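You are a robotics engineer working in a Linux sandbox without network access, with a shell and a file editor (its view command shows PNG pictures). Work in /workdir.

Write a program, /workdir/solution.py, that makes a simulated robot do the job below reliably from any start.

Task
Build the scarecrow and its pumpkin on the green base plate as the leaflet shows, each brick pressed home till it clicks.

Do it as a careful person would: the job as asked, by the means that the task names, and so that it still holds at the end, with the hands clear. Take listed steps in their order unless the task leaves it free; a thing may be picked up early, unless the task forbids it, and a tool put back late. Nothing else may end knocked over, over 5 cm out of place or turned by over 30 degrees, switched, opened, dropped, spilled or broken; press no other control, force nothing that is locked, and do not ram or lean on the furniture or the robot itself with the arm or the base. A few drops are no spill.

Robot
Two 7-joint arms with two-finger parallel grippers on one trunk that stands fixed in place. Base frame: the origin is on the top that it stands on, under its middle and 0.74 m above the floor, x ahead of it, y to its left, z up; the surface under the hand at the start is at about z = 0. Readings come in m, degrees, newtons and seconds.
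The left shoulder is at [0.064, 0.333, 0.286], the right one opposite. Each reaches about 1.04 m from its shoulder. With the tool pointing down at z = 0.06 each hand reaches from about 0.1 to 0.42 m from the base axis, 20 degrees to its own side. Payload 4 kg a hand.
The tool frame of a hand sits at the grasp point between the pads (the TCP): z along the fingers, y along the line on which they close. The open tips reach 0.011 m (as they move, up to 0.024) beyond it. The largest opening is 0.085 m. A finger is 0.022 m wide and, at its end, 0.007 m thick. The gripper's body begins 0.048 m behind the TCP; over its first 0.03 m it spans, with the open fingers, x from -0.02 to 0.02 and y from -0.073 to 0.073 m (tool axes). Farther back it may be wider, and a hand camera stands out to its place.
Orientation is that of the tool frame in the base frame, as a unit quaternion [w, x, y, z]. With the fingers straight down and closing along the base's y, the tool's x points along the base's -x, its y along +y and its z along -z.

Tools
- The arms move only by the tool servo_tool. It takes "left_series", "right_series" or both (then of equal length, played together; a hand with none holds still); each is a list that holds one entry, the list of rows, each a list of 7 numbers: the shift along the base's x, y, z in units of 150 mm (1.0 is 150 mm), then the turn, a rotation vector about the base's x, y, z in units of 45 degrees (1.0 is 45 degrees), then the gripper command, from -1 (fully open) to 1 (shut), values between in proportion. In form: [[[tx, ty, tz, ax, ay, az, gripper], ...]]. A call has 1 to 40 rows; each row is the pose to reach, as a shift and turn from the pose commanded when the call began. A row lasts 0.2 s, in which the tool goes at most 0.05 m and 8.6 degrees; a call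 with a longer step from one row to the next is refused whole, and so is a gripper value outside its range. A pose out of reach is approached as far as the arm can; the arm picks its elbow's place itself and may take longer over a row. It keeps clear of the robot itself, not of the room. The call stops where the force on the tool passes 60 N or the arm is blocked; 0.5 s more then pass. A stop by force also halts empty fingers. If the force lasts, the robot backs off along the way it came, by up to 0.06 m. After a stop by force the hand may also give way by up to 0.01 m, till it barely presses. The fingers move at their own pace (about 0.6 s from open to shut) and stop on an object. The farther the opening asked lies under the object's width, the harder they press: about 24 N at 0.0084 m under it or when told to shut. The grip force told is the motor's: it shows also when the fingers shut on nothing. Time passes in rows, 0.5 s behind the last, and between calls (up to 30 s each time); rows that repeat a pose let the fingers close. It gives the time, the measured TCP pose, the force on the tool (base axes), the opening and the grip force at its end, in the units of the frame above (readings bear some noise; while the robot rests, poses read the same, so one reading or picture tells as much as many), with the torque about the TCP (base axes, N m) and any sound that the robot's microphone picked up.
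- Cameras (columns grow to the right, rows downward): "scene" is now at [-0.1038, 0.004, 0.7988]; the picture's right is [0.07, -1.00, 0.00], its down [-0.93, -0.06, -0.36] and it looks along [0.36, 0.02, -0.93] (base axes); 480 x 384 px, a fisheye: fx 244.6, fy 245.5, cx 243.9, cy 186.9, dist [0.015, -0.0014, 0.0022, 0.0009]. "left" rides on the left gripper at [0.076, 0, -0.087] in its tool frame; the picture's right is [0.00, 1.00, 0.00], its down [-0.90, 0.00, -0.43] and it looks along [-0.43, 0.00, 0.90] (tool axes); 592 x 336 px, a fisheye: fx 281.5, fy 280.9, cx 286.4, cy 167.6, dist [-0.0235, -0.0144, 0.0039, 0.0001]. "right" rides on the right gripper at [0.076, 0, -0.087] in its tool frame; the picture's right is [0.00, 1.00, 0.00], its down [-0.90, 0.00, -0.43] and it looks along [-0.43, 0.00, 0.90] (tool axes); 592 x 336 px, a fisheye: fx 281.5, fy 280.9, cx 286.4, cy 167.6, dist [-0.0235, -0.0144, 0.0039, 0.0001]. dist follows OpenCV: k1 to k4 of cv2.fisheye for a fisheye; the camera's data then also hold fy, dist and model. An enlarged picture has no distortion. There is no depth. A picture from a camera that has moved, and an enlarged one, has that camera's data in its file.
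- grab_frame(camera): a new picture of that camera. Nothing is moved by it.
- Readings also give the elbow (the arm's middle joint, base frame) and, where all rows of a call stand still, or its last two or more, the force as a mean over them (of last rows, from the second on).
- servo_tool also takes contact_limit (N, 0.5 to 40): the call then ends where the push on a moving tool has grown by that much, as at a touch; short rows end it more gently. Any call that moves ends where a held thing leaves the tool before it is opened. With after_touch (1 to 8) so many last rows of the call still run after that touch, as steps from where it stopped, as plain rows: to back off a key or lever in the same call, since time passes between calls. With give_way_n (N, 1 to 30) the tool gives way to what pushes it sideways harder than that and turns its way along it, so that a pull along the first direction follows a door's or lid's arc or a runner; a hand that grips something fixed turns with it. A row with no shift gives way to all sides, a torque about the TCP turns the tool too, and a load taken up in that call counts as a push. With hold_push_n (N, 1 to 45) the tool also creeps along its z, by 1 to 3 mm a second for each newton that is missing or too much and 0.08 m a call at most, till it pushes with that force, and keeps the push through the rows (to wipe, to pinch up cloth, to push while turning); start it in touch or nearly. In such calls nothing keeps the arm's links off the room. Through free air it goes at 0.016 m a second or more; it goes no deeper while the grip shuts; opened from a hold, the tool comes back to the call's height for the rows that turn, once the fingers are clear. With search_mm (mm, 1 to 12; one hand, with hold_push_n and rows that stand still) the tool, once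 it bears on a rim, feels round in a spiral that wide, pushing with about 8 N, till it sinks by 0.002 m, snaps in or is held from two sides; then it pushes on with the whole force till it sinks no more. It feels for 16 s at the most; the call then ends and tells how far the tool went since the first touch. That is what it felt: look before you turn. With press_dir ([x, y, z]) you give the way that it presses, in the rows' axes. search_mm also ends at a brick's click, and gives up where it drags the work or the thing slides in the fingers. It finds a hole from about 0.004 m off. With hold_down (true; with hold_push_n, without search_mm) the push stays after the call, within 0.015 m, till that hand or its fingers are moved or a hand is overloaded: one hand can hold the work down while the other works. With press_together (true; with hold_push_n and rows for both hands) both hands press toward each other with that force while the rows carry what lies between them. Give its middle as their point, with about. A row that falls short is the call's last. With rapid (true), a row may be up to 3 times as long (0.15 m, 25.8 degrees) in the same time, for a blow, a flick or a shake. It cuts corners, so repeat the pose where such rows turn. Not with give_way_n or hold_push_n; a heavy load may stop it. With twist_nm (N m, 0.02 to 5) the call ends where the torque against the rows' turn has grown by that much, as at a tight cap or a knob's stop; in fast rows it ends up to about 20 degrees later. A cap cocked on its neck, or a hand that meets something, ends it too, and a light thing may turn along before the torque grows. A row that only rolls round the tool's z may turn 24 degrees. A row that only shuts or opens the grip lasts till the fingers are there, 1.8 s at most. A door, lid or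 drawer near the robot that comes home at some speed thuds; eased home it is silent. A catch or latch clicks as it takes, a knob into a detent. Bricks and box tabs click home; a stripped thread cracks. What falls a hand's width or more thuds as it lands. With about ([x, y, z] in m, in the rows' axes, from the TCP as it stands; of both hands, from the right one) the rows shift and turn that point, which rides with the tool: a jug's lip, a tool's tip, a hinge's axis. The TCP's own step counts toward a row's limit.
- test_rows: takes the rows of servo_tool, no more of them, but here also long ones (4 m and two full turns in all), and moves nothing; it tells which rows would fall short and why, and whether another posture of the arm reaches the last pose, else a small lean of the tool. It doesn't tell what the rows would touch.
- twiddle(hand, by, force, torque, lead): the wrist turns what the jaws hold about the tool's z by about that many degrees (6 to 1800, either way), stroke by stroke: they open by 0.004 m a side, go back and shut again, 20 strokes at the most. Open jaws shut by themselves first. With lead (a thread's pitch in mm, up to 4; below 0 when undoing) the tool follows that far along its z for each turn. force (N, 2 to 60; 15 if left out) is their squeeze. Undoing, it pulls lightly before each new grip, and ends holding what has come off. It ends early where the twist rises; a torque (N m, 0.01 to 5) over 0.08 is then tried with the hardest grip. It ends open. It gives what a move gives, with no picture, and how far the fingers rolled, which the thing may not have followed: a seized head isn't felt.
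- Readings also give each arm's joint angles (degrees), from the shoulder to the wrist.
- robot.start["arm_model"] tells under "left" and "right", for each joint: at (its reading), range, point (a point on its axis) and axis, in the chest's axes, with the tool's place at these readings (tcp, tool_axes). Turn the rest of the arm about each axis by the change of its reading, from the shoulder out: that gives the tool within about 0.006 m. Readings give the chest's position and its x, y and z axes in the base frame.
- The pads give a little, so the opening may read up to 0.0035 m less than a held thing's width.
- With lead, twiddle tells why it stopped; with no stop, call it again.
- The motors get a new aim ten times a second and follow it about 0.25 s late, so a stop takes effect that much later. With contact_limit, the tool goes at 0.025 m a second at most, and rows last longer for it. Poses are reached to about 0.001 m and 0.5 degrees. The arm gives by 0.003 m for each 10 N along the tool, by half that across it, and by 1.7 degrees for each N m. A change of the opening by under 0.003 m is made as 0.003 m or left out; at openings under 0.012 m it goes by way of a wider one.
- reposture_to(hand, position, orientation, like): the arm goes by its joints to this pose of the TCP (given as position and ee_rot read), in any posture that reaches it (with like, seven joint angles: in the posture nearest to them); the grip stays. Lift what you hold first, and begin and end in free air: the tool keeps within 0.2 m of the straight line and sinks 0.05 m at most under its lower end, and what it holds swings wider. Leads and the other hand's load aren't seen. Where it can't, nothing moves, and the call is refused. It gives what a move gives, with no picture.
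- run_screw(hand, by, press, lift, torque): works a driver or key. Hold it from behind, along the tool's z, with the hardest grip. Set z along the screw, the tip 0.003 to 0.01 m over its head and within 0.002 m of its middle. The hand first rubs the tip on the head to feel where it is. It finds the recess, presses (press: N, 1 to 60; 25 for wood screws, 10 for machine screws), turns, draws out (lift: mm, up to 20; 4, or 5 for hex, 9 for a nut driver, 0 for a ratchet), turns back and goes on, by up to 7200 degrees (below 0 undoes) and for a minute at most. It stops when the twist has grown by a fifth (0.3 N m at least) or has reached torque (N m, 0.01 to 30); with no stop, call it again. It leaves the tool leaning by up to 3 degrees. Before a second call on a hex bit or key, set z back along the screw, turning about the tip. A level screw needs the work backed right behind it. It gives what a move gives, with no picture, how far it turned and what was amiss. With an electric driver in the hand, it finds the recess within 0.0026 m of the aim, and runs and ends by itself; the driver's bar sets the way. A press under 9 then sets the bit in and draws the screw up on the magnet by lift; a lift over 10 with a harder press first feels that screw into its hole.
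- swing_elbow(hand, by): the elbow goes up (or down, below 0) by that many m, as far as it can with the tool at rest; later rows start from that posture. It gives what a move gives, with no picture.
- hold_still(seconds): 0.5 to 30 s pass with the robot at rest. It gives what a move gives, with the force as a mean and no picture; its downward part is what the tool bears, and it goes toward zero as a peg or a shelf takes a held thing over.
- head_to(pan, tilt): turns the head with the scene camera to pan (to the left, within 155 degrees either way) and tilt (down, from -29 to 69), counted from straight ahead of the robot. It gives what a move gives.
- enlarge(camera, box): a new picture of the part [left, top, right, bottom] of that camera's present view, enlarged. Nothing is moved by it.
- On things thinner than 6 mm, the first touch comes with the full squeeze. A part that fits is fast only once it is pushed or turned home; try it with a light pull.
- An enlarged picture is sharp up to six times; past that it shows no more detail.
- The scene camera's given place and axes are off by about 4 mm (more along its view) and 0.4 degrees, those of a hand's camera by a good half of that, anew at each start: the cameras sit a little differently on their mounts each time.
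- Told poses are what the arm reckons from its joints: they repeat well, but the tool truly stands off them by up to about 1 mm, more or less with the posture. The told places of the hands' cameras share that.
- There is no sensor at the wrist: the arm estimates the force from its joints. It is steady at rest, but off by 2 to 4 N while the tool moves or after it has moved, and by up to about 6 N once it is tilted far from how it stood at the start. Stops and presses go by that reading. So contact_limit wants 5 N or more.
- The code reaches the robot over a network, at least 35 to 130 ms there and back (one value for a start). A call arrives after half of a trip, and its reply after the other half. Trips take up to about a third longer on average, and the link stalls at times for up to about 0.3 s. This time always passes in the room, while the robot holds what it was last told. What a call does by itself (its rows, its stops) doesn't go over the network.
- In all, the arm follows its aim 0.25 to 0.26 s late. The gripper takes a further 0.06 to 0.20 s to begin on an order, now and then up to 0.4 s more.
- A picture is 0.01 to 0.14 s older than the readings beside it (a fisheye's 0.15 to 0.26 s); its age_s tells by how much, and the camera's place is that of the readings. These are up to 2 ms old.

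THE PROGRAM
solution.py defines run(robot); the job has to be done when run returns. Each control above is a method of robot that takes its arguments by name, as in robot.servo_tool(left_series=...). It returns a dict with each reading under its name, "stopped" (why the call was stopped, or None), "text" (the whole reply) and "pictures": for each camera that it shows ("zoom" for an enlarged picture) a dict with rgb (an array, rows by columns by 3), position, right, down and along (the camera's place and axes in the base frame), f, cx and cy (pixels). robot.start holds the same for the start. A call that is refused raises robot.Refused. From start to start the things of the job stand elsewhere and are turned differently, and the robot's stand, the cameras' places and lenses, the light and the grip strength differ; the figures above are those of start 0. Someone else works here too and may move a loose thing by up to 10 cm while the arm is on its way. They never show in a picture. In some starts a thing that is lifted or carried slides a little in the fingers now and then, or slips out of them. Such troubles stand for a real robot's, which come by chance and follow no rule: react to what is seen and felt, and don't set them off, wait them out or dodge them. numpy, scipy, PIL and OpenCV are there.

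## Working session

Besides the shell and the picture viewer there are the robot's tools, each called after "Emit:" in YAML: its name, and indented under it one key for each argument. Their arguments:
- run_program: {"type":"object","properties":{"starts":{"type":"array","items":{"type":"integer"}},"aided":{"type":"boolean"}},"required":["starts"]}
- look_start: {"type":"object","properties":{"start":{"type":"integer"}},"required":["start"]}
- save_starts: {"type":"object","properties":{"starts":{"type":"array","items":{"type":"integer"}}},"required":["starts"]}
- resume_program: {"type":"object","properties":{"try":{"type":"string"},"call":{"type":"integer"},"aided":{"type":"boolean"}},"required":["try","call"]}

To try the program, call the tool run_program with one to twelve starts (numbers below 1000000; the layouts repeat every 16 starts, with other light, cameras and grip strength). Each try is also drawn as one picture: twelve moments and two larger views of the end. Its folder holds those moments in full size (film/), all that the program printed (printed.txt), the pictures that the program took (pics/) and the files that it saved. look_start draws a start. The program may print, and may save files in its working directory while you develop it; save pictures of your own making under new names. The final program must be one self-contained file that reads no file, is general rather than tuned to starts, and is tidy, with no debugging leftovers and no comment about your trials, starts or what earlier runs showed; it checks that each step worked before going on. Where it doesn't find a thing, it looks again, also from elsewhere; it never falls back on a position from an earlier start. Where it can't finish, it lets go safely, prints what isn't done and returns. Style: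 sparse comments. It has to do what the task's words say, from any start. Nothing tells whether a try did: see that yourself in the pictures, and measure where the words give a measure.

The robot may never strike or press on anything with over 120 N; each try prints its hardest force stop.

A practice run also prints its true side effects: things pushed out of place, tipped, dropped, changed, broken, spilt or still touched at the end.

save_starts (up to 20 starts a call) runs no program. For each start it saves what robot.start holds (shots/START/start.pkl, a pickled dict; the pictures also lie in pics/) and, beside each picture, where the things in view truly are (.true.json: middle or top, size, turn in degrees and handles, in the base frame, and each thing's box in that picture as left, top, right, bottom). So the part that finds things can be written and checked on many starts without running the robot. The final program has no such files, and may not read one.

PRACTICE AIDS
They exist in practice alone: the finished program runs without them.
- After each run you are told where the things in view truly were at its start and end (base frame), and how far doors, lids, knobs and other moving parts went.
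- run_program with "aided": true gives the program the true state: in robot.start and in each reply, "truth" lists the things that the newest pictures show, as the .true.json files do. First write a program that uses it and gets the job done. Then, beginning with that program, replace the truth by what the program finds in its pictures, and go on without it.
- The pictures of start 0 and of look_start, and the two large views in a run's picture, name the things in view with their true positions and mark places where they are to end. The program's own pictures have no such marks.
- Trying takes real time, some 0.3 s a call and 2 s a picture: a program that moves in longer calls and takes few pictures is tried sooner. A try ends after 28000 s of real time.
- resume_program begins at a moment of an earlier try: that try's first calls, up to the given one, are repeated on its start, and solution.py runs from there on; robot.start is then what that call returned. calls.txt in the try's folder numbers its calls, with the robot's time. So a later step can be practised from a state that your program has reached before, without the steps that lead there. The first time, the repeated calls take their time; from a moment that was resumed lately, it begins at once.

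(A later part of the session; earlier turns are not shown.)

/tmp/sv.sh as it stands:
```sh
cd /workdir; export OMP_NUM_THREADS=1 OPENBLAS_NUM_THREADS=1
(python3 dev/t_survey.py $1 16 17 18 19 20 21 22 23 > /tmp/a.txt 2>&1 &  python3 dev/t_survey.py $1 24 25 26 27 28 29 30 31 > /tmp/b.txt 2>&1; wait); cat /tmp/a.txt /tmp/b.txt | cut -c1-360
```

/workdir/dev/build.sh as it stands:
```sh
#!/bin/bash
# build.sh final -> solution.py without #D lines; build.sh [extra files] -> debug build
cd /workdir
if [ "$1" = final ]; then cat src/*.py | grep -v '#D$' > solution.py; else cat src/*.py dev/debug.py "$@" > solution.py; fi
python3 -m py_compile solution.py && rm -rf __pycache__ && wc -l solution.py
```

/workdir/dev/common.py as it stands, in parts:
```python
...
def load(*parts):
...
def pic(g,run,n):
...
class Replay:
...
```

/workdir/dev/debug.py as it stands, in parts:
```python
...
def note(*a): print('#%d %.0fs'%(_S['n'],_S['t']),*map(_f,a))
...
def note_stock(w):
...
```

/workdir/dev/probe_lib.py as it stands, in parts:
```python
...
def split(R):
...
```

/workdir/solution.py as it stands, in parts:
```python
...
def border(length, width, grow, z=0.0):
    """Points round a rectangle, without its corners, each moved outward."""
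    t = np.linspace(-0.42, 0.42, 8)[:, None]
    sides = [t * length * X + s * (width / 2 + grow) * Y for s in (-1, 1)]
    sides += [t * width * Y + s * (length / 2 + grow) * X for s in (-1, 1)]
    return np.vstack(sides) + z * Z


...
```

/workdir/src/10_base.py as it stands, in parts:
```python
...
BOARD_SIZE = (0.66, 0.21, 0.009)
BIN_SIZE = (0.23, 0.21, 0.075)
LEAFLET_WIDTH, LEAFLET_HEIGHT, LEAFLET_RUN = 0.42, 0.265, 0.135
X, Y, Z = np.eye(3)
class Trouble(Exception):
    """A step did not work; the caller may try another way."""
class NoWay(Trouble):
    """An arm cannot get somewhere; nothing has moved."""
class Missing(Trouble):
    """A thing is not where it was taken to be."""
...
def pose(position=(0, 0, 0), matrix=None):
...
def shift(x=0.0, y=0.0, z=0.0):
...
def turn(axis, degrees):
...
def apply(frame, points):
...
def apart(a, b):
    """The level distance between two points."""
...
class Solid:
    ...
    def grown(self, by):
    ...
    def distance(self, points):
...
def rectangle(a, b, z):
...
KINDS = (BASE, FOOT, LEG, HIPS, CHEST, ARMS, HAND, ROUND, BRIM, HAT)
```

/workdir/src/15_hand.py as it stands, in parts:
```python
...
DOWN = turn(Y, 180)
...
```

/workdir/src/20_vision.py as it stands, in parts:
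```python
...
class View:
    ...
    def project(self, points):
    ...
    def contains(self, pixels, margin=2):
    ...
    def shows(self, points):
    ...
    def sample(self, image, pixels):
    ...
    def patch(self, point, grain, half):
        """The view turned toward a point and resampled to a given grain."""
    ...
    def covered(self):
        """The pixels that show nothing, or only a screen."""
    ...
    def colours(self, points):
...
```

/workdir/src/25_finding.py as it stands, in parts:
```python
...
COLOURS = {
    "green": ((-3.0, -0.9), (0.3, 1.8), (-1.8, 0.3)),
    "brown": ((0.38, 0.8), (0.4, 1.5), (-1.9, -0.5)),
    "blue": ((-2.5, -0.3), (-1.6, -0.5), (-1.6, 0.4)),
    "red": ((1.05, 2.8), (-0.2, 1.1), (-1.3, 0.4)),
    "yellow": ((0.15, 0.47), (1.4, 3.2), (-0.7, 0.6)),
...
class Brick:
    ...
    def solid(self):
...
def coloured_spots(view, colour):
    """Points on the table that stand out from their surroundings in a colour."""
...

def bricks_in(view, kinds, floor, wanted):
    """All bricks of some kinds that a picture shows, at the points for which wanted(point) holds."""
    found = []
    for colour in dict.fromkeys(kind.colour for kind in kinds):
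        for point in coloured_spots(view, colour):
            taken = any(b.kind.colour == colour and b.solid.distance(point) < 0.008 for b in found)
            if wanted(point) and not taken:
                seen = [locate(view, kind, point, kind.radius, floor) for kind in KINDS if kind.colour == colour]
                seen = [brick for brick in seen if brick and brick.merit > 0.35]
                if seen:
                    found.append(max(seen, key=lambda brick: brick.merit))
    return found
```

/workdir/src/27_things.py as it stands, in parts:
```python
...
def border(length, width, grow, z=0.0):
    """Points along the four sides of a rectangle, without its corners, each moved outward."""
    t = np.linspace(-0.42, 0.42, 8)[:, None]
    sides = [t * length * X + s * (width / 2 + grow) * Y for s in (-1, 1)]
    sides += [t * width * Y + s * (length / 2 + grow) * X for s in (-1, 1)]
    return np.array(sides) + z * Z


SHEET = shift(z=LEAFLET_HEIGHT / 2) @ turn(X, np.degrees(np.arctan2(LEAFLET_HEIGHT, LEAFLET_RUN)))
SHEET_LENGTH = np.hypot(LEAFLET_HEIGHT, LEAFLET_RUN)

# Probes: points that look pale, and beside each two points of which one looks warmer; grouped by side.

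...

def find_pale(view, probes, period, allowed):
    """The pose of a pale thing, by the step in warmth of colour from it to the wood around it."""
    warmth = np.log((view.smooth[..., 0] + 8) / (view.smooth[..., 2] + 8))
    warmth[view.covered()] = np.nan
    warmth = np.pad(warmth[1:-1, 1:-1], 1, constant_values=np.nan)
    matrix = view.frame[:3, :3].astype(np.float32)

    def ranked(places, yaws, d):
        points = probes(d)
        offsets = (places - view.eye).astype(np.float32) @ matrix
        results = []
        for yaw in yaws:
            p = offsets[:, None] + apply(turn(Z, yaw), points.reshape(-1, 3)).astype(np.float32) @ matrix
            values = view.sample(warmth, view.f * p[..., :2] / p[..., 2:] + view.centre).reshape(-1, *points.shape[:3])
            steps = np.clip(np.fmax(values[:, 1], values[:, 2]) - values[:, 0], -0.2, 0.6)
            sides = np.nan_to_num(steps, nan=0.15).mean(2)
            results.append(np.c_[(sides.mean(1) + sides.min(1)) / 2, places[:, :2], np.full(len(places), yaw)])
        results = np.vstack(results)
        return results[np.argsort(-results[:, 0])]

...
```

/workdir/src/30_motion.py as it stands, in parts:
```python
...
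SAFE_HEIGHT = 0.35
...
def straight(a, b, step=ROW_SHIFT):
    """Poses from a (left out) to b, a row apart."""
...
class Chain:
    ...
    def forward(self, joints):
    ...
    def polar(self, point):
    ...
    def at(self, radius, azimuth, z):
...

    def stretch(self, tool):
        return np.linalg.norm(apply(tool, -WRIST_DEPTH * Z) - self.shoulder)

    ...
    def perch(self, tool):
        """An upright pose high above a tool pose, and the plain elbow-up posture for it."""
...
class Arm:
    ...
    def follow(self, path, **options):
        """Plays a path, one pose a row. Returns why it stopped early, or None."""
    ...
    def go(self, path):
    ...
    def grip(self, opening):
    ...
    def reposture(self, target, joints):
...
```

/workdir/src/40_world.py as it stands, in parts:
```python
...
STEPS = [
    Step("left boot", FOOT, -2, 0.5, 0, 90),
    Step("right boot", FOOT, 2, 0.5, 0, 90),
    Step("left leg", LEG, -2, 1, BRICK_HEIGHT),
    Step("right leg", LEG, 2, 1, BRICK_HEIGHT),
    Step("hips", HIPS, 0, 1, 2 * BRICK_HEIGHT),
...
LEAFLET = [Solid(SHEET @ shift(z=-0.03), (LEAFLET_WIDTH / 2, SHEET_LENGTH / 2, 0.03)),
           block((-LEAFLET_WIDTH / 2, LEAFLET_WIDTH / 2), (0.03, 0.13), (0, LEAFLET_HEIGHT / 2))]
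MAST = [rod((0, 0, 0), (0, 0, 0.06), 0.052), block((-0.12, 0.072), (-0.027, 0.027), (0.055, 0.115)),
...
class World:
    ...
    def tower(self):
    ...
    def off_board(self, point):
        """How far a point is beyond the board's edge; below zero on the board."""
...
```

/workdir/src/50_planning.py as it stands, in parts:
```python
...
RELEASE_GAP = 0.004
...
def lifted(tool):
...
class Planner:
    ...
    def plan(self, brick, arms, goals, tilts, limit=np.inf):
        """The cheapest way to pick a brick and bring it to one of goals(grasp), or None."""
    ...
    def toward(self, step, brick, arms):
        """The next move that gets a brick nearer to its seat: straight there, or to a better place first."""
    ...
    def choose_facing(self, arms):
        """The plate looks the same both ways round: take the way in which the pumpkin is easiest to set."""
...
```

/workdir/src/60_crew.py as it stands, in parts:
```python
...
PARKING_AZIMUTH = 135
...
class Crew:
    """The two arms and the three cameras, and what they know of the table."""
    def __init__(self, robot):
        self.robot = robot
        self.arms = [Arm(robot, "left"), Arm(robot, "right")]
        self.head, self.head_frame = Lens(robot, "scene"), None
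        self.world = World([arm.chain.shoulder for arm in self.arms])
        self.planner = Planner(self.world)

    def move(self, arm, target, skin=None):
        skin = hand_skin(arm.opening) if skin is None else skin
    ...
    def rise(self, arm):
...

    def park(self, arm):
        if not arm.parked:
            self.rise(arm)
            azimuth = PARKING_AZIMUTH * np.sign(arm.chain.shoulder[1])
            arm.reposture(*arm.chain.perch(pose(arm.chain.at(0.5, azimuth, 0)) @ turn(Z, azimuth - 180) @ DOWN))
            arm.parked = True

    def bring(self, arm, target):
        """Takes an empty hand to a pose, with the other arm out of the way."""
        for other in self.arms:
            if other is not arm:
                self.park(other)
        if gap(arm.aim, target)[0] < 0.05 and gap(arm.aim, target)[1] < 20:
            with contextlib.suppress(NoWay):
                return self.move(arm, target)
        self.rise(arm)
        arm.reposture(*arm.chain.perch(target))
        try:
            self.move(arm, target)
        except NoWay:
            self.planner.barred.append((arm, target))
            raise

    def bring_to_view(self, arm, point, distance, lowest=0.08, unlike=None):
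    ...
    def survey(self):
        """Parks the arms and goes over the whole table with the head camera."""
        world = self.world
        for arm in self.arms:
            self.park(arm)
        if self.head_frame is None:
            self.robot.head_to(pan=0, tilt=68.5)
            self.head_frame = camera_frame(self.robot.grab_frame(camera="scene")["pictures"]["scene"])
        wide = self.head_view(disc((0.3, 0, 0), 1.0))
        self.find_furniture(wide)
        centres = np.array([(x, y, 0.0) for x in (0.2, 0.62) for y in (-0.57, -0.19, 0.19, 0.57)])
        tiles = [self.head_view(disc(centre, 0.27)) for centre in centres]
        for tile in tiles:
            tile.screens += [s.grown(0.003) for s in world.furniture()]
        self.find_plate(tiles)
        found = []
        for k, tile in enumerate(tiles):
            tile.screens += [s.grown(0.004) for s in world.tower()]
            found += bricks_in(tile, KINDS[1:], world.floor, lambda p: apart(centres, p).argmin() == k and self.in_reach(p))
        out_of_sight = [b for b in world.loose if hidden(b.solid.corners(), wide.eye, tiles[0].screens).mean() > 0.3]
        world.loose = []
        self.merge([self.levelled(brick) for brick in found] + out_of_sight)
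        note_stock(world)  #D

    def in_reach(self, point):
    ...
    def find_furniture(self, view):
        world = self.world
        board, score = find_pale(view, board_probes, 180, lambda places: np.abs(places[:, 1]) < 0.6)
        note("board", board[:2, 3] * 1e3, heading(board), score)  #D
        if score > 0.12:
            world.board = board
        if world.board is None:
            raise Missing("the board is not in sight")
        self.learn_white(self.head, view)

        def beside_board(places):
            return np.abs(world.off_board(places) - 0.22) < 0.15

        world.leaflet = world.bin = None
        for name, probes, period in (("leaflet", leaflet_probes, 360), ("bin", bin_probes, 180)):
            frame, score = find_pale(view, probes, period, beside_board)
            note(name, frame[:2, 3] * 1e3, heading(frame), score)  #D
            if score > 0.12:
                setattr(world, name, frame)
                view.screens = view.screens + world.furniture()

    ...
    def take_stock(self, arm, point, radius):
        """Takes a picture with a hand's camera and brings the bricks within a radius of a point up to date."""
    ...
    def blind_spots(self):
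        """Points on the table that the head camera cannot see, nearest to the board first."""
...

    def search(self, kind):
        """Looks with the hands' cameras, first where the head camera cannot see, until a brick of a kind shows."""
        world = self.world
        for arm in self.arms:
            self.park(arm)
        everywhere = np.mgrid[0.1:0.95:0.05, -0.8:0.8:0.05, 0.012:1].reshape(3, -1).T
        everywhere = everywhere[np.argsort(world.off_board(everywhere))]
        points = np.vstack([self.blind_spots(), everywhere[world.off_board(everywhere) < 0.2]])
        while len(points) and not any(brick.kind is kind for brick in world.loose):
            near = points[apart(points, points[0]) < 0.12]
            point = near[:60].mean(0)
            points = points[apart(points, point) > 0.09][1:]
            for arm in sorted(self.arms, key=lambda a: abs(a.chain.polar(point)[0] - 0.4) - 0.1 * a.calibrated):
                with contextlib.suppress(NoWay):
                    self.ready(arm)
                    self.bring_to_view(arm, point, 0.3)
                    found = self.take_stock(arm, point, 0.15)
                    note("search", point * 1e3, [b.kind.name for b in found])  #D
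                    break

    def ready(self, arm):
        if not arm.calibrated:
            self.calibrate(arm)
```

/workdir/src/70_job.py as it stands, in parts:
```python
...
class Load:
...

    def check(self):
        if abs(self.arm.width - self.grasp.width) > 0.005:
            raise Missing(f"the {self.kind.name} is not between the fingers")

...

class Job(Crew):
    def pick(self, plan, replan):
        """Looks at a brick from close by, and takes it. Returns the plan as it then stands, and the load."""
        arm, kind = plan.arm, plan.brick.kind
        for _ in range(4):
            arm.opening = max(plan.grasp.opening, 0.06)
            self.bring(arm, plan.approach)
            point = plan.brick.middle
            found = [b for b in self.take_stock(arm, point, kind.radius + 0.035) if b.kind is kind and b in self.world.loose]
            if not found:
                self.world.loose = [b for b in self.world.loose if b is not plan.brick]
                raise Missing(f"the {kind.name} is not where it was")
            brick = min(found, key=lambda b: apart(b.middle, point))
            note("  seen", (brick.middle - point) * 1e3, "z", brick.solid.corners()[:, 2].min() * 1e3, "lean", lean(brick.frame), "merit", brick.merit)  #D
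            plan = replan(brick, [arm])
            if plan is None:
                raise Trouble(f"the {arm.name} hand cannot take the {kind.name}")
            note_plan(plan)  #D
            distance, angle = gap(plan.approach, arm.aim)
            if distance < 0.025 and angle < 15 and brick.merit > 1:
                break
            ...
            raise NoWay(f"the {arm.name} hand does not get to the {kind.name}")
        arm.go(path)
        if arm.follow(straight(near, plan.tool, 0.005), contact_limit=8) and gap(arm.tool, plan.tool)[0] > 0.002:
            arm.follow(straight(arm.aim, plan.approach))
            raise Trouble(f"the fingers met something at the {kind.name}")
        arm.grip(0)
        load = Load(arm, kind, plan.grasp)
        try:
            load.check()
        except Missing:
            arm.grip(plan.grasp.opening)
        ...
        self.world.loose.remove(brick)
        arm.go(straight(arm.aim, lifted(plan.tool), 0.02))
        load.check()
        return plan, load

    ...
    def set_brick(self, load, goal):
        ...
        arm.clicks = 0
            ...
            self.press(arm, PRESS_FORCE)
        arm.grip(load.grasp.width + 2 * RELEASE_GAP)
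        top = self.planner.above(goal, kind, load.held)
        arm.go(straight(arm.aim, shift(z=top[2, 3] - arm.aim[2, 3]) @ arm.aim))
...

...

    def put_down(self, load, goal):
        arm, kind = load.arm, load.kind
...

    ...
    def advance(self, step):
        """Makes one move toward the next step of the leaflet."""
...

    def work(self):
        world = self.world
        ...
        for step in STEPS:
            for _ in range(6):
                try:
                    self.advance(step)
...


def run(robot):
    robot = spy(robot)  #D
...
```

View /tmp/m.png

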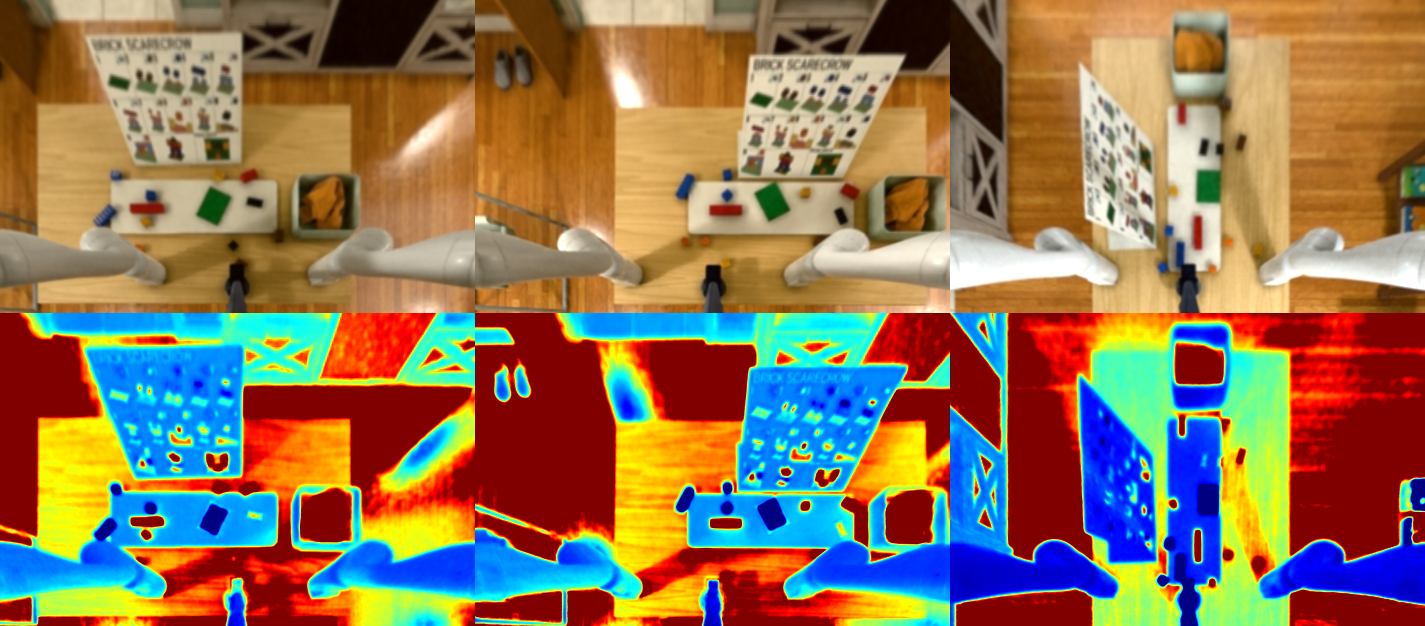

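```bash
cd /workdir && export OMP_NUM_THREADS=1 OPENBLAS_NUM_THREADS=1 && python3 - <<'E'
s=open('src/27_things.py').read()
old=s[s.index('def find_pale'):s.index('    matrix = view.frame')]
new='''def paleness(view, grey):
    """1 where a picture is about as pale as a given grey, -1 where it is as warm as wood, else 0."""
    warmth = np.log((view.smooth[..., 0] + 8) / (view.smooth[..., 2] + 8) * (grey[2] + 8) / (grey[0] + 8))
    result = np.interp(warmth, (-0.25, -0.1, 0.24, 0.42), (0, 1, 1, -1)) * ~view.covered()
    return np.pad(result[1:-1, 1:-1], 1).astype(np.float32)


def find_pale(view, pale, probes, period, allowed):
    """The pose of a pale thing on the wooden table, and a score up to 1."""
'''
s=s.replace(old,new)
s=s.replace('''            values = view.sample(warmth,''','''            values = view.sample(pale,''')
s=s.replace('''            steps = np.clip(np.fmax(values[:, 1], values[:, 2]) - values[:, 0], -0.2, 0.6)
            sides = np.nan_to_num(steps, nan=0.15).mean(2)
            results.append(np.c_[(sides.mean(1) + sides.min(1)) / 2, places[:, :2], np.full(len(places), yaw)])
''','''            scores = (values[:, 0] - np.minimum(values[:, 1], values[:, 2])).mean(1) / 2
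            results.append(np.c_[scores, places[:, :2], np.full(len(places), yaw)])
''').replace("*points.shape[:3])","*points.shape[:2])")
old=s[s.index('# Probes:'):s.index('def paleness')]
new='''# Probes: points that look pale, and for each two more of which at least one looks warm.

def board_probes(d):
    return np.array([border(*BOARD_SIZE[:2], grow, BOARD_SIZE[2]) for grow in (-d, d, d)])


def leaflet_probes(d):
    rings = [border(LEAFLET_WIDTH, SHEET_LENGTH, grow) for grow in (-d, d)]
    return apply(SHEET, [np.vstack([rings[0], 0.6 * rings[0]])] + [np.vstack([rings[1]] * 2)] * 2)


def bin_probes(d):
    length, width, height = BIN_SIZE
    wall, contents = border(length, width, -0.006, 0.75 * height), border(length / 3, width / 3, 0, height / 2)
    return np.array([np.vstack([wall, wall])] + [np.vstack([border(length, width, d, z), contents]) for z in (height, 0)])


'''
s=s.replace(old,new).replace("return np.array(sides) + z * Z","return np.vstack(sides) + z * Z")
open('src/27_things.py','w').write(s)
s=open('src/60_crew.py').read()
s=s.replace('''        board, score = find_pale(view, board_probes,''','''        links = np.vstack([np.linspace(*arm.chain.forward(arm.joints)[1][[1, 3]], 30) for arm in self.arms])
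        grey = np.median(view.colours(links[view.contains(view.project(links))]), 0)
        board, score = find_pale(view, paleness(view, grey), board_probes,''')
s=s.replace("find_pale(view, probes, period","find_pale(view, paleness(view, grey), probes, period")
open('src/60_crew.py','w').write(s)
E
bash /tmp/sv.sh -v
```

```text
16 board [326 -120] 90.40 0.64 | leaflet [557 -130] -100.60 0.59 | bin [309 -626] 89.70 0.71 | 11s 13 low [0.46 0.69] err 12 BAD [] MISS []
17 board [330 -222] 90.30 0.76 | leaflet [597 -300] -91.20 0.48 | bin [318 -740] 86.50 0.61 | 12s 12 low [0.59 0.62] err 8 BAD [] MISS ['FOOT 188,-555']
18 board [328 -226] 88.80 0.57 | leaflet [562 -161] -90.40 0.52 | bin [302 -732] 82.80 0.65 | 12s 12 low [0.47 0.69] err 9 BAD [] MISS ['FOOT 136,-468']
19 board [326 176] 89.30 0.57 | leaflet [564 198] -87.00 0.45 | bin [307 -332] 89.50 0.84 | 12s 12 low [0.45 0.62] err 9 BAD [] MISS ['ROUND 189,530']
20 board [322 -225] 89.40 0.52 | leaflet [582 -132] -94.20 0.59 | bin [300 -733] 83.50 0.55 | 13s 12 low [0.55 0.63] err 6 BAD [] MISS ['LEG 444,-65']
21 board [330 -223] 89.10 0.63 | leaflet [595 -183] -93.70 0.55 | bin [302 -725] 81.70 0.61 | 14s 11 low [0.54 0.69] err 9 BAD [] MISS ['FOOT 211,-529', 'FOOT 87,-426']
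22 board [330 -226] 89.40 0.64 | leaflet [570 -201] -94.30 0.54 | bin [307 -732] 85.50 0.63 | 11s 12 low [0.59 0.61] err 9 BAD [] MISS ['FOOT 137,-464']
23 board [327 -128] 90.00 0.84 | leaflet [579 -85] -91.70 0.54 | bin [306 -638] 80.60 0.61 | 12s 12 low [0.73 0.73] err 6 BAD [] MISS ['FOOT 116,-443']
24 board [396 -23] 0.70 0.62 | leaflet [319 202] -14.90 0.41 | bin [878 -46] -2.20 0.78 | 10s 12 low [0.51 0.7 ] err 5 BAD [] MISS ['LEG 225,76']
25 board [320 -230] 90.00 0.68 | leaflet [510 -309] -89.70 0.46 | bin [303 -746] 90.50 0.58 | 11s 11 low [0.49 0.74] err 16 BAD [] MISS ['FOOT 92,-477', 'HAT 207,-558']
26 board [322 -228] 89.70 0.57 | leaflet [537 -228] -88.60 0.55 | bin [300 -728] 83.30 0.64 | 12s 10 low [0.63 0.66] err 9 BAD [] MISS ['FOOT 185,-564', 'FOOT 74,-446', 'LEG 460,67']
27 board [314 -231] 89.10 0.49 | leaflet [569 -199] -92.10 0.55 | bin [300 -731] 96.70 0.62 | 11s 11 low [0.6  0.67] err 17 BAD [] MISS ['FOOT 114,-406', 'HAT 186,-571']
28 board [325 -223] 89.40 0.66 | leaflet [586 -228] -88.70 0.52 | bin [309 -732] 90.30 0.66 | 12s 11 low [0.57 0.64] err 5 BAD [] MISS ['FOOT 104,-445', 'LEG 462,74']
29 board [484 -23] 0.30 0.68 | leaflet [490 302] -136.50 0.45 | bin [1002 -43] 91.20 0.66 | 16s 12 low [0.55 0.6 ] err 10 BAD ['black 2x4 829,-116 0.57'] MISS ['HAT 830,-119']
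30 board [325 172] 90.30 0.60 | leaflet [569 39] -87.50 0.53 | bin [310 -336] 92.00 0.85 | 13s 11 low [0.53 0.68] err 5 BAD [] MISS ['LEG 455,504', 'ROUND 217,498']
31 board [328 -223] 90.10 0.62 | leaflet [579 -207] -89.50 0.50 | bin [318 -731] 3.60 0.68 | 9s 9 low [0.68 0.71] err 5 BAD [] MISS ['FOOT 127,-459', 'LEG 443,110', 'HAT 223,-499', 'ROUND 238,-3']
```

```bash
cd /workdir && export OMP_NUM_THREADS=1 OPENBLAS_NUM_THREADS=1 && cat > /tmp/w.py <<'E'
import sys; sys.path.insert(0,'/workdir/dev')
from common import *
g=load(); globals().update(g)
ims=[]
for i,(x,y,a) in ((24,(.368,.233,2)),(29,(.426,.289,1)),(18,(.588,-.165,-88))):
    f=sorted(glob.glob(f'/workdir/runs/01[12]_start{i}/pics/*_zoom.png'))[0]
    v=pic(g,f.split('/')[3],int(f.split('/')[-1][:3]))
    L=shift(x,y)@turn(Z,a)@shift(y=-.029)
    k=3; im=cv2.resize(v.rgb,None,fx=k,fy=k,interpolation=cv2.INTER_CUBIC)
    P=(v.project(apply(L@SHEET,rectangle(LEAFLET_WIDTH/2,SHEET_LENGTH/2,0)))+.5)*k-.5
    cv2.polylines(im,[P.round().astype(np.int32)],True,(255,0,0),1)
    Q=(v.project(apply(L,[(-.21,.13,0),(.21,.13,0),(.21,-.0675,0),(-.21,-.0675,0)]))+.5)*k-.5
    cv2.polylines(im,[Q.round().astype(np.int32)],True,(0,0,255),1)
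    c=P.mean(0).astype(int); ims.append(im[c[1]-220:c[1]+260,c[0]-220:c[0]+220,::-1])
cv2.imwrite('/tmp/m.png',np.hstack(ims))
E
python3 /tmp/w.py
```

```text
(no output)
```

View /tmp/m.png

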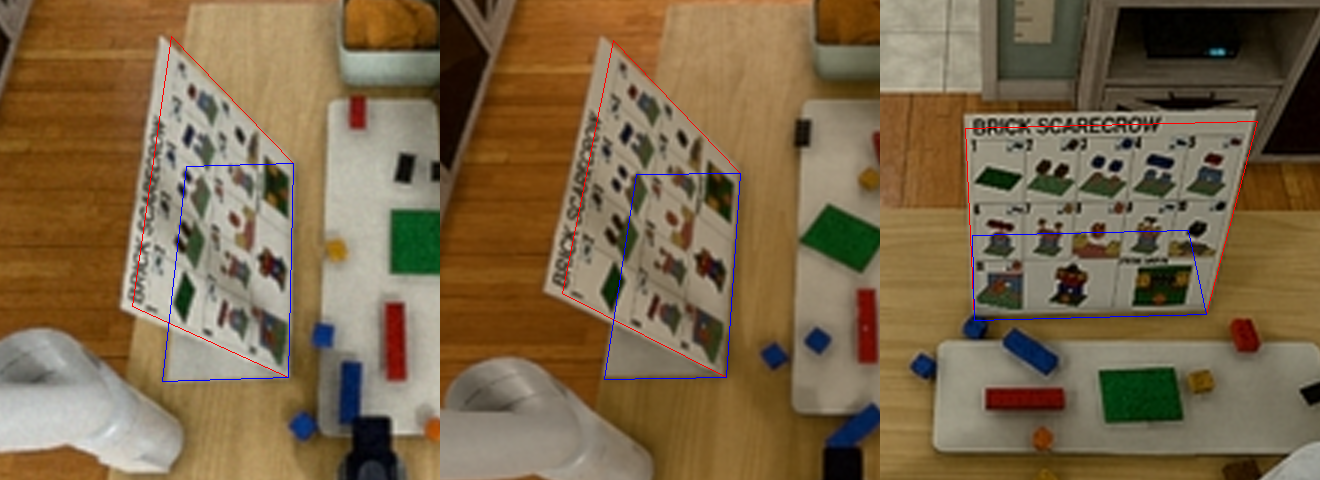

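```bash
cd /workdir && export OMP_NUM_THREADS=1 OPENBLAS_NUM_THREADS=1 && sed -i 's/0.42, 0.265, 0.135/0.42, 0.265, 0.153/' src/10_base.py && sed -i 's/shift(y=-.029)/shift(y=-.02)/' dev/common.py && python3 - <<'E'
s=open('src/27_things.py').read()
s=s.replace('''    rings = [border(LEAFLET_WIDTH, SHEET_LENGTH, grow) for grow in (-d, d)]
    return apply(SHEET, [np.vstack([rings[0], 0.6 * rings[0]])] + [np.vstack([rings[1]] * 2)] * 2)
''','''    return apply(SHEET, [border(LEAFLET_WIDTH, SHEET_LENGTH, grow) for grow in (-d, d, d)])
''')
open('src/27_things.py','w').write(s)
E
cat > /tmp/w.py <<'E'
import sys; sys.path.insert(0,'/workdir/dev')
from common import *
g=load(); globals().update(g); g['note']=lambda *a: print(*map(g['_f'],a),end=' | ') if a[0]=='leaflet' else None
g['note_stock']=lambda w:None
ims=[]
for i,p in ((24,(.225,.076)),(26,(.46,.067)),(28,(.462,.074)),(30,(.455,.504)),(31,(.443,.11)),(31,(.223,-.499)),(31,(.238,-.003)),(29,(.83,-.119))):
    r=Replay('01[12]_start%d'%i); c=Crew(r); tiles=[]
    hv=c.head_view
    c.head_view=lambda pts:(tiles.append(hv(pts)),tiles[-1])[1]
    g['bricks_in']=lambda *a:[]
    c.survey(); w=c.world; p=np.r_[p,.018]
    centres = np.array([(x, y, 0.0) for x in (0.2, 0.62) for y in (-0.57, -0.19, 0.19, 0.57)])
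    t=tiles[1+apart(centres,p).argmin()]
    q=t.patch(p,.0008,80); im=np.clip(q.rgb*1.3,0,255).astype(np.uint8); im[q.covered()]//=2; ims.append(im[...,::-1])
    print(i,[(col,(s[:2]*1e3).round()) for col in COLOURS for s in coloured_spots(t,col) if apart(s,p)<.03],t.shows(p[None]))
cv2.imwrite('/tmp/m.png',np.hstack(ims))
E
python3 /tmp/w.py
```

```text
leaflet [376 210] 1.90 0.52 | 24 [('blue', array([225.,  74.]))] [ True]
leaflet [545 -230] -89.00 0.74 | 26 [('blue', array([449.,  65.]))] [ True]
leaflet [596 -230] -89.60 0.52 | 28 [('blue', array([457.,  78.]))] [ True]
leaflet [580 40] -86.50 0.65 | 30 [('blue', array([451., 502.]))] [ True]
leaflet [588 -206] -92.00 0.47 | 31 [('blue', array([442., 116.]))] [ True]
leaflet [588 -206] -92.00 0.47 | 31 [] [False]
leaflet [588 -206] -92.00 0.47 | 31 [('orange', array([238.,   2.]))] [ True]
leaflet [432 272] -0.30 0.56 | 29 [('black', array([ 831., -116.]))] [ True]
```

View /tmp/m.png

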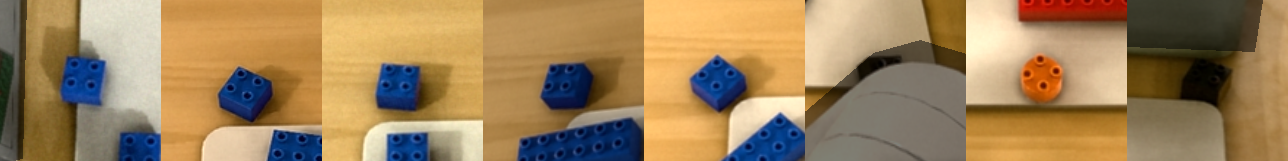

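```bash
cd /workdir && python3 - <<'E'
s=open('src/25_finding.py').read()
s=s.replace('''brick.merit > 0.35]''','''brick.merit > 0.4 and brick.solid.distance(point) < 0.01]''')
open('src/25_finding.py','w').write(s)
s=open('src/60_crew.py').read()
s=s.replace('''        for k, tile in enumerate(tiles):
            tile.screens += [s.grown(0.004) for s in world.tower()]
            found += bricks_in(tile, KINDS[1:], world.floor, lambda p: apart(centres, p).argmin() == k and self.in_reach(p))
''','''        for centre, tile in zip(centres, tiles):
            tile.screens += [s.grown(0.004) for s in world.tower()]
            found += bricks_in(tile, KINDS[1:], world.floor,
                               lambda p: apart(centre, p) < apart(centres, p).min() + 0.02 and self.in_reach(p))
''')
s=s.replace("if score > 0.12:","if score > 0.3:")
open('src/60_crew.py','w').write(s)
s=open('src/40_world.py').read()
s=s.replace("(0.03, 0.13), (0, LEAFLET_HEIGHT / 2))]","(0.03, 0.12), (0, LEAFLET_HEIGHT / 2))]")
open('src/40_world.py','w').write(s)
s=open('src/70_job.py').read()
s=s.replace("for _ in range(6):\n                try:","for _ in range(9):\n                try:")
open('src/70_job.py','w').write(s)
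E
bash /tmp/sv.sh; dev/build.sh
```

```text
16 13s 13 low [0.46 0.69] err 12 BAD [] MISS []
17 16s 12 low [0.59 0.66] err 8 BAD [] MISS ['FOOT 188,-555']
18 12s 12 low [0.47 0.69] err 9 BAD [] MISS ['FOOT 136,-468']
19 12s 12 low [0.45 0.62] err 9 BAD [] MISS ['ROUND 189,530']
20 15s 13 low [0.55 0.63] err 7 BAD [] MISS []
21 15s 11 low [0.54 0.69] err 9 BAD [] MISS ['FOOT 211,-529', 'FOOT 87,-426']
22 14s 12 low [0.59 0.61] err 9 BAD [] MISS ['FOOT 137,-464']
23 15s 12 low [0.73 0.73] err 6 BAD [] MISS ['FOOT 116,-443']
24 11s 13 low [0.51 0.7 ] err 5 BAD [] MISS []
25 12s 11 low [0.49 0.74] err 16 BAD [] MISS ['FOOT 92,-477', 'HAT 207,-558']
26 14s 11 low [0.63 0.66] err 9 BAD [] MISS ['FOOT 185,-564', 'FOOT 74,-446']
27 13s 11 low [0.67 0.68] err 17 BAD [] MISS ['FOOT 114,-406', 'HAT 186,-571']
28 12s 12 low [0.57 0.64] err 5 BAD [] MISS ['FOOT 104,-445']
29 16s 12 low [0.55 0.6 ] err 10 BAD ['black 2x4 829,-116 0.57'] MISS ['HAT 830,-119']
30 15s 12 low [0.53 0.68] err 5 BAD [] MISS ['ROUND 217,498']
31 12s 11 low [0.68 0.71] err 6 BAD [] MISS ['FOOT 127,-459', 'HAT 223,-499']
1828 solution.py
```

Emit:
run_program:
  starts: [0]

```text
start 0: the program crashed; ended at 92 s after 41 calls; force stops 0; side effects: none; picture: runs/013_start0/film.png
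truly, at the start (base frame, m): green base plate middle [0.351, -0.178, 0.014], turned -174.0 degrees; brown two-by-three brick middle [0.233, -0.381, 0.021], turned 104.0 degrees; brown two-by-three brick middle [0.226, -0.291, 0.021], turned -56.0 degrees; blue two-by-two brick middle [0.396, 0.022, 0.021], turned -100.0 degrees; blue two-by-two brick middle [0.384, 0.23, 0.012], turned -83.0 degrees; blue two-by-six brick middle [0.445, 0.142, 0.019], turned -166.0 degrees; red two-by-four brick middle [0.383, -0.345, 0.021], turned -71.0 degrees; red two-by-eight brick middle [0.31, 0.052, 0.021], turned 90.0 degrees; yellow two-by-two brick middle [0.391, -0.082, 0.021], turned -18.0 degrees; yellow two-by-two brick middle [0.055, 0.152, 0.012], turned -172.0 degrees; orange round brick middle [0.168, 0.063, 0.012], turned -134.0 degrees; black two-by-four building plate middle [0.328, -0.451, 0.014], turned -5.0 degrees; black two-by-two brick middle [0.233, -0.484, 0.012], turned 165.0 degrees; orange round brick middle [0.104, 0.071, 0.012], turned 96.0 degrees; scarecrow leaflet middle [0.583, -0.144, 0.133], turned -100.0 degrees; brick play board middle [0.325, -0.13, 0.005], turned -90.0 degrees
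truly, at the end (base frame, m): green base plate middle [0.351, -0.178, 0.014], turned -174.0 degrees; brown two-by-three brick middle [0.233, -0.381, 0.021], turned 104.0 degrees; brown two-by-three brick middle [0.225, -0.292, 0.021], turned -55.0 degrees; blue two-by-two brick middle [0.396, 0.022, 0.021], turned -100.0 degrees; blue two-by-two brick middle [0.384, 0.23, 0.012], turned -83.0 degrees; blue two-by-six brick middle [0.445, 0.142, 0.019], turned -166.0 degrees; red two-by-four brick middle [0.383, -0.345, 0.021], turned -71.0 degrees; red two-by-eight brick middle [0.31, 0.052, 0.021], turned 90.0 degrees; yellow two-by-two brick middle [0.391, -0.082, 0.021], turned -18.0 degrees; yellow two-by-two brick middle [0.055, 0.152, 0.012], turned -172.0 degrees; orange round brick middle [0.168, 0.063, 0.012], turned -134.0 degrees; black two-by-four building plate middle [0.328, -0.451, 0.014], turned -5.0 degrees; black two-by-two brick middle [0.233, -0.484, 0.012], turned 165.0 degrees; orange round brick middle [0.104, 0.071, 0.012], turned 96.0 degrees; brick play board middle [0.325, -0.13, 0.005], turned -90.0 degrees
(left hand): the held thing left the tool; the commanded pose is now the measured one
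#38 88s plan right brown 2x3 brick [235 -385 21] -> left boot cost 1.64 tilt 25.37 w 47
Traceback (most recent call last):
  File "solution.py", line 1789, in run
    Job(robot).work()
    ~~~~~~~~~~~~~~~^^
  File "solution.py", line 1773, in work
    self.advance(step)
    ~~~~~~~~~~~~^^^^^^
  File "solution.py", line 1763, in advance
    self.carry_out(plan, replan)
    ~~~~~~~~~~~~~~^^^^^^^^^^^^^^
  File "solution.py", line 1745, in carry_out
    return self.calibrate(plan.arm)
           ~~~~~~~~~~~~~~^^^^^^^^^^
  File "solution.py", line 1419, in calibrate
    first = self.look_at_structure(arm)
  File "solution.py", line 1406, in look_at_structure
    self.bring_to_view(arm, world.plate[:3, 3] + 0.6 * height * Z, 0.2 + 0.45 * height, world.top() + 0.045, unlike)
    ~~~~~~~~~~~~~~~~~~^^^^^^^^^^^^^^^^^^^^^^^^^^^^^^^^^^^^^^^^^^^^^^^^^^^^^^^^^^^^^^^^^^^^^^^^^^^^^^^^^^^^^^^^^^^^^^
  File "solution.py", line 1375, in bring_to_view
    self.bring(arm, tool)
    ~~~~~~~~~~^^^^^^^^^^^
  File "solution.py", line 1359, in bring
    self.park(other)
    ~~~~~~~~~^^^^^^^
  File "solution.py", line 1352, in park
    arm.reposture(*arm.chain.perch(pose(arm.chain.at(0.5, azimuth, 0)) @ turn(Z, azimuth - 180) @ DOWN))
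    ~~~~~~~~~~~~~^^^^^^^^^^^^^^^^^^^^^^^^^^^^^^^^^^^^^^^^^^^^^^^^^^^^^^^^^^^^^^^^^^^^^^^^^^^^^^^^^^^^^^^
  File "solution.py", line 959, in reposture
    self.reply = self.robot.reposture_to(hand=self.name, position=target[:3, 3].tolist(),
                 ~~~~~~~~~~~~~~~~~~~~~~~^^^^^^^^^^^^^^^^^^^^^^^^^^^^^^^^^^^^^^^^^^^^^^^^^
  File "solution.py", line 1806, in f
    try: r=v(**kw)
           ~^^^^^^
Refused: it found no way there; nothing moved
```

```bash
cd /workdir && head -30 runs/013_start0/printed.txt | cut -c1-330
```

```text
#9 22s board [333 -128] 90.90 0.51
#9 22s leaflet [578 -139] -99.90 0.43
#9 22s bin [315 -648] 88.00 0.66
#17 22s plate [355 -182 15] 6.31
#17 22s 12 blue 2x6 450,140 7 0.88; red 2x8 312,49 0 0.86; blue 2x2 406,19 0 0.85; brown 2x3 231,-296 1 0.81; orange round 106,69 0 0.81; blue 2x2 389,229 0 0.80; brown 2x3 238,-388 1 0.76; yellow 2x2 397,-85 0 0.76; orange round 171,60 0 0.75; red 2x4 388,-350 0 0.75; yellow 2x2 57,149 0 0.73; black 2x4 plate 337,-461 3 0.71
#17 22s facing [np.float64(1.7), np.float64(1.4)]
#17 22s plan left brown 2x3 brick [231 -297 21] -> left boot cost 0.62 tilt 0.95 w 47
#21 59s structure 2 [0.92 0.96] 1.00
#27 72s structure 2 [0.80 0.96] 1.00
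#27 72s calibration left [0.29 0.80 1.16] [0.10 -0.17 -0.08] worst 1.50 [0.92 0.96] [0.80 0.96] [167 154 129]
#27 72s plan left brown 2x3 brick [227 -293 21] -> left boot cost 0.17 tilt 0.95 w 47
#33 83s   seen [-1.65 1.99 -2.30] z 9.03 lean 0.06 merit 1.91
#33 83s plan left brown 2x3 brick [226 -291 19] -> left boot cost 0.18 tilt 0.06 w 47
#38 88s     >  F [-0.80 0.70 -0.30] z 88.10 w 0.00 ['stopped in row 3 (left hand): the held thing left the tool; the commanded pose is now the measured one']
#38 88s ! the left arm stopped: stopped in row 3 (left hand): the held thing left the tool; the commanded pose is now the measured one
#38 88s plan right brown 2x3 brick [235 -385 21] -> left boot cost 1.64 tilt 25.37 w 47
Traceback (most recent call last):
  File "solution.py", line 1789, in run
    Job(robot).work()
    ~~~~~~~~~~~~~~~^^
  File "solution.py", line 1773, in work
    self.advance(step)
    ~~~~~~~~~~~~^^^^^^
  File "solution.py", line 1763, in advance
    self.carry_out(plan, replan)
    ~~~~~~~~~~~~~~^^^^^^^^^^^^^^
```

```bash
cd /workdir && python3 - <<'E'
s=open('src/60_crew.py').read()
old=s[s.index('    def park(self'):s.index('    def bring(self')]
new='''    def swing(self, arm, tool, splits=2):
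        """Takes a raised arm by its joints to the perch over a tool pose, if need be in parts."""
        target, joints = arm.chain.perch(tool)
        try:
            arm.reposture(target, joints)
        except self.robot.Refused:
            if not splits:
                raise NoWay(f"the {arm.name} arm cannot swing round") from None
            halfway = np.mean([arm.chain.polar(frame[:3, 3])[1] for frame in (arm.aim, target)])
            self.swing(arm, arm.chain.toward(halfway), splits - 1)
            self.swing(arm, tool, splits - 1)

    def park(self, arm):
        if not arm.parked:
            self.rise(arm)
            self.swing(arm, arm.chain.toward(PARKING_AZIMUTH * np.sign(arm.chain.shoulder[1])))
            arm.parked = True

'''
s=s.replace(old,new).replace("        arm.reposture(*arm.chain.perch(target))\n","        self.swing(arm, target)\n")
s=s.replace("        self.planner = Planner(self.world)\n","        self.planner = Planner(self.world)\n        self.stale = True\n")
s=s.replace("        note_stock(world)  #D\n","        self.stale = False\n        note_stock(world)  #D\n")
old=s[s.index('    def search(self'):s.index('    def ready(self')]
new='''    def look_round(self, point):
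        for arm in sorted(self.arms, key=lambda a: abs(a.chain.polar(point)[0] - 0.4) - 0.1 * a.calibrated):
            with contextlib.suppress(NoWay):
                self.ready(arm)
                self.bring_to_view(arm, point, 0.3)
                found = self.take_stock(arm, point, 0.15)
                note("search", point * 1e3, [b.kind.name for b in found])  #D
                return

    def search(self, kind):
        """Looks with the hands' cameras, first where the head camera sees badly, until a brick of a kind shows."""
        world = self.world
        for arm in self.arms:
            self.park(arm)
        doubtful = [b.middle for b in world.loose if b.kind.colour == kind.colour and b.merit < 0.62]
        everywhere = np.mgrid[0.0:0.95:0.05, -0.8:0.8:0.05, 0.012:1].reshape(3, -1).T
        everywhere = everywhere[np.argsort(world.off_board(everywhere))]
        points = np.vstack(doubtful + [self.blind_spots(), everywhere[world.off_board(everywhere) < 0.27]])
        while not any(brick.kind is kind for brick in world.loose):
            if not len(points):
                raise Missing(f"no {kind.name} is in sight")
            point = points[apart(points, points[0]) < 0.12][:60].mean(0)
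            points = points[1:][apart(points[1:], point) > 0.1]
            self.look_round(point)

'''
s=s.replace(old,new)
open('src/60_crew.py','w').write(s)
s=open('src/30_motion.py').read()
s=s.replace('''    def stretch(self''','''    def toward(self, azimuth):
        return pose(self.at(0.5, azimuth, SAFE_HEIGHT)) @ turn(Z, azimuth - 180) @ DOWN

    def stretch(self''')
open('src/30_motion.py','w').write(s)

s=open('src/70_job.py').read()
s=s.replace('''    def check(self):
        if abs(self.arm.width - self.grasp.width) > 0.005:
''','''    def is_held(self):
        return abs(self.arm.width - self.grasp.width) < 0.005

    def check(self):
        if not self.is_held():
''')
s=s.replace('''class Job(Crew):
''','''class Job(Crew):
    load = None

''')
old=s[s.index('            found = [b for b in self.take_stock'):s.index('            brick = min(found')]
new='''            for radius in (kind.radius + 0.035, 0.17):
                found = [b for b in self.take_stock(arm, point, radius) if b.kind is kind and b in self.world.loose]
                if found:
                    break
            else:
                self.world.loose = [b for b in self.world.loose if b is not plan.brick]
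                raise (Missing if plan.brick.merit > 0.6 else Trouble)(f"the {kind.name} is not where it was")
'''
s=s.replace(old,new)
old=s[s.index('        try:\n            load.check()'):s.index('        arm.go(straight(arm.aim, lifted(plan.tool)')]
new='''        if not load.is_held():
            arm.grip(plan.grasp.opening)
            arm.follow(straight(arm.aim, plan.approach))
            raise Trouble(f"the fingers missed the {kind.name}")
        self.load = load
        self.world.loose.remove(brick)
'''
s=s.replace(old,new)
s=s.replace('''        arm.grip(load.grasp.width + 2 * RELEASE_GAP)
''','''        self.release(load)
''')
s=s.replace('''    def put_down(self''','''    def release(self, load):
        load.arm.grip(load.grasp.width + 2 * RELEASE_GAP)
        self.load = None

    def put_down(self''')
old=s[s.index('    def work(self'):s.index('def run(')]
new='''    def recover(self):
        load = self.load
        if load and load.is_held():
            raise SystemExit("held in trouble")
        if load:
            self.release(load)
            self.stale = True
        if self.stale:
            self.survey()

    def work(self):
        world = self.world
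        self.survey()
        facing = self.planner.choose_facing(self.arms)
        note("facing", facing)  #D
        for step in STEPS:
            for _ in range(9):
                try:
                    self.recover()
                    self.advance(step)
                except Trouble as trouble:
                    note("!!", trouble)  #D
                    self.stale |= isinstance(trouble, Missing)
                if step in world.built:
                    break
            else:
                raise Trouble(f"the {step.name} could not be set")
        for arm in self.arms:
            self.park(arm)


'''
s=s.replace(old,new)
open('src/70_job.py','w').write(s)
E
dev/build.sh
```

```text
1869 solution.py
```

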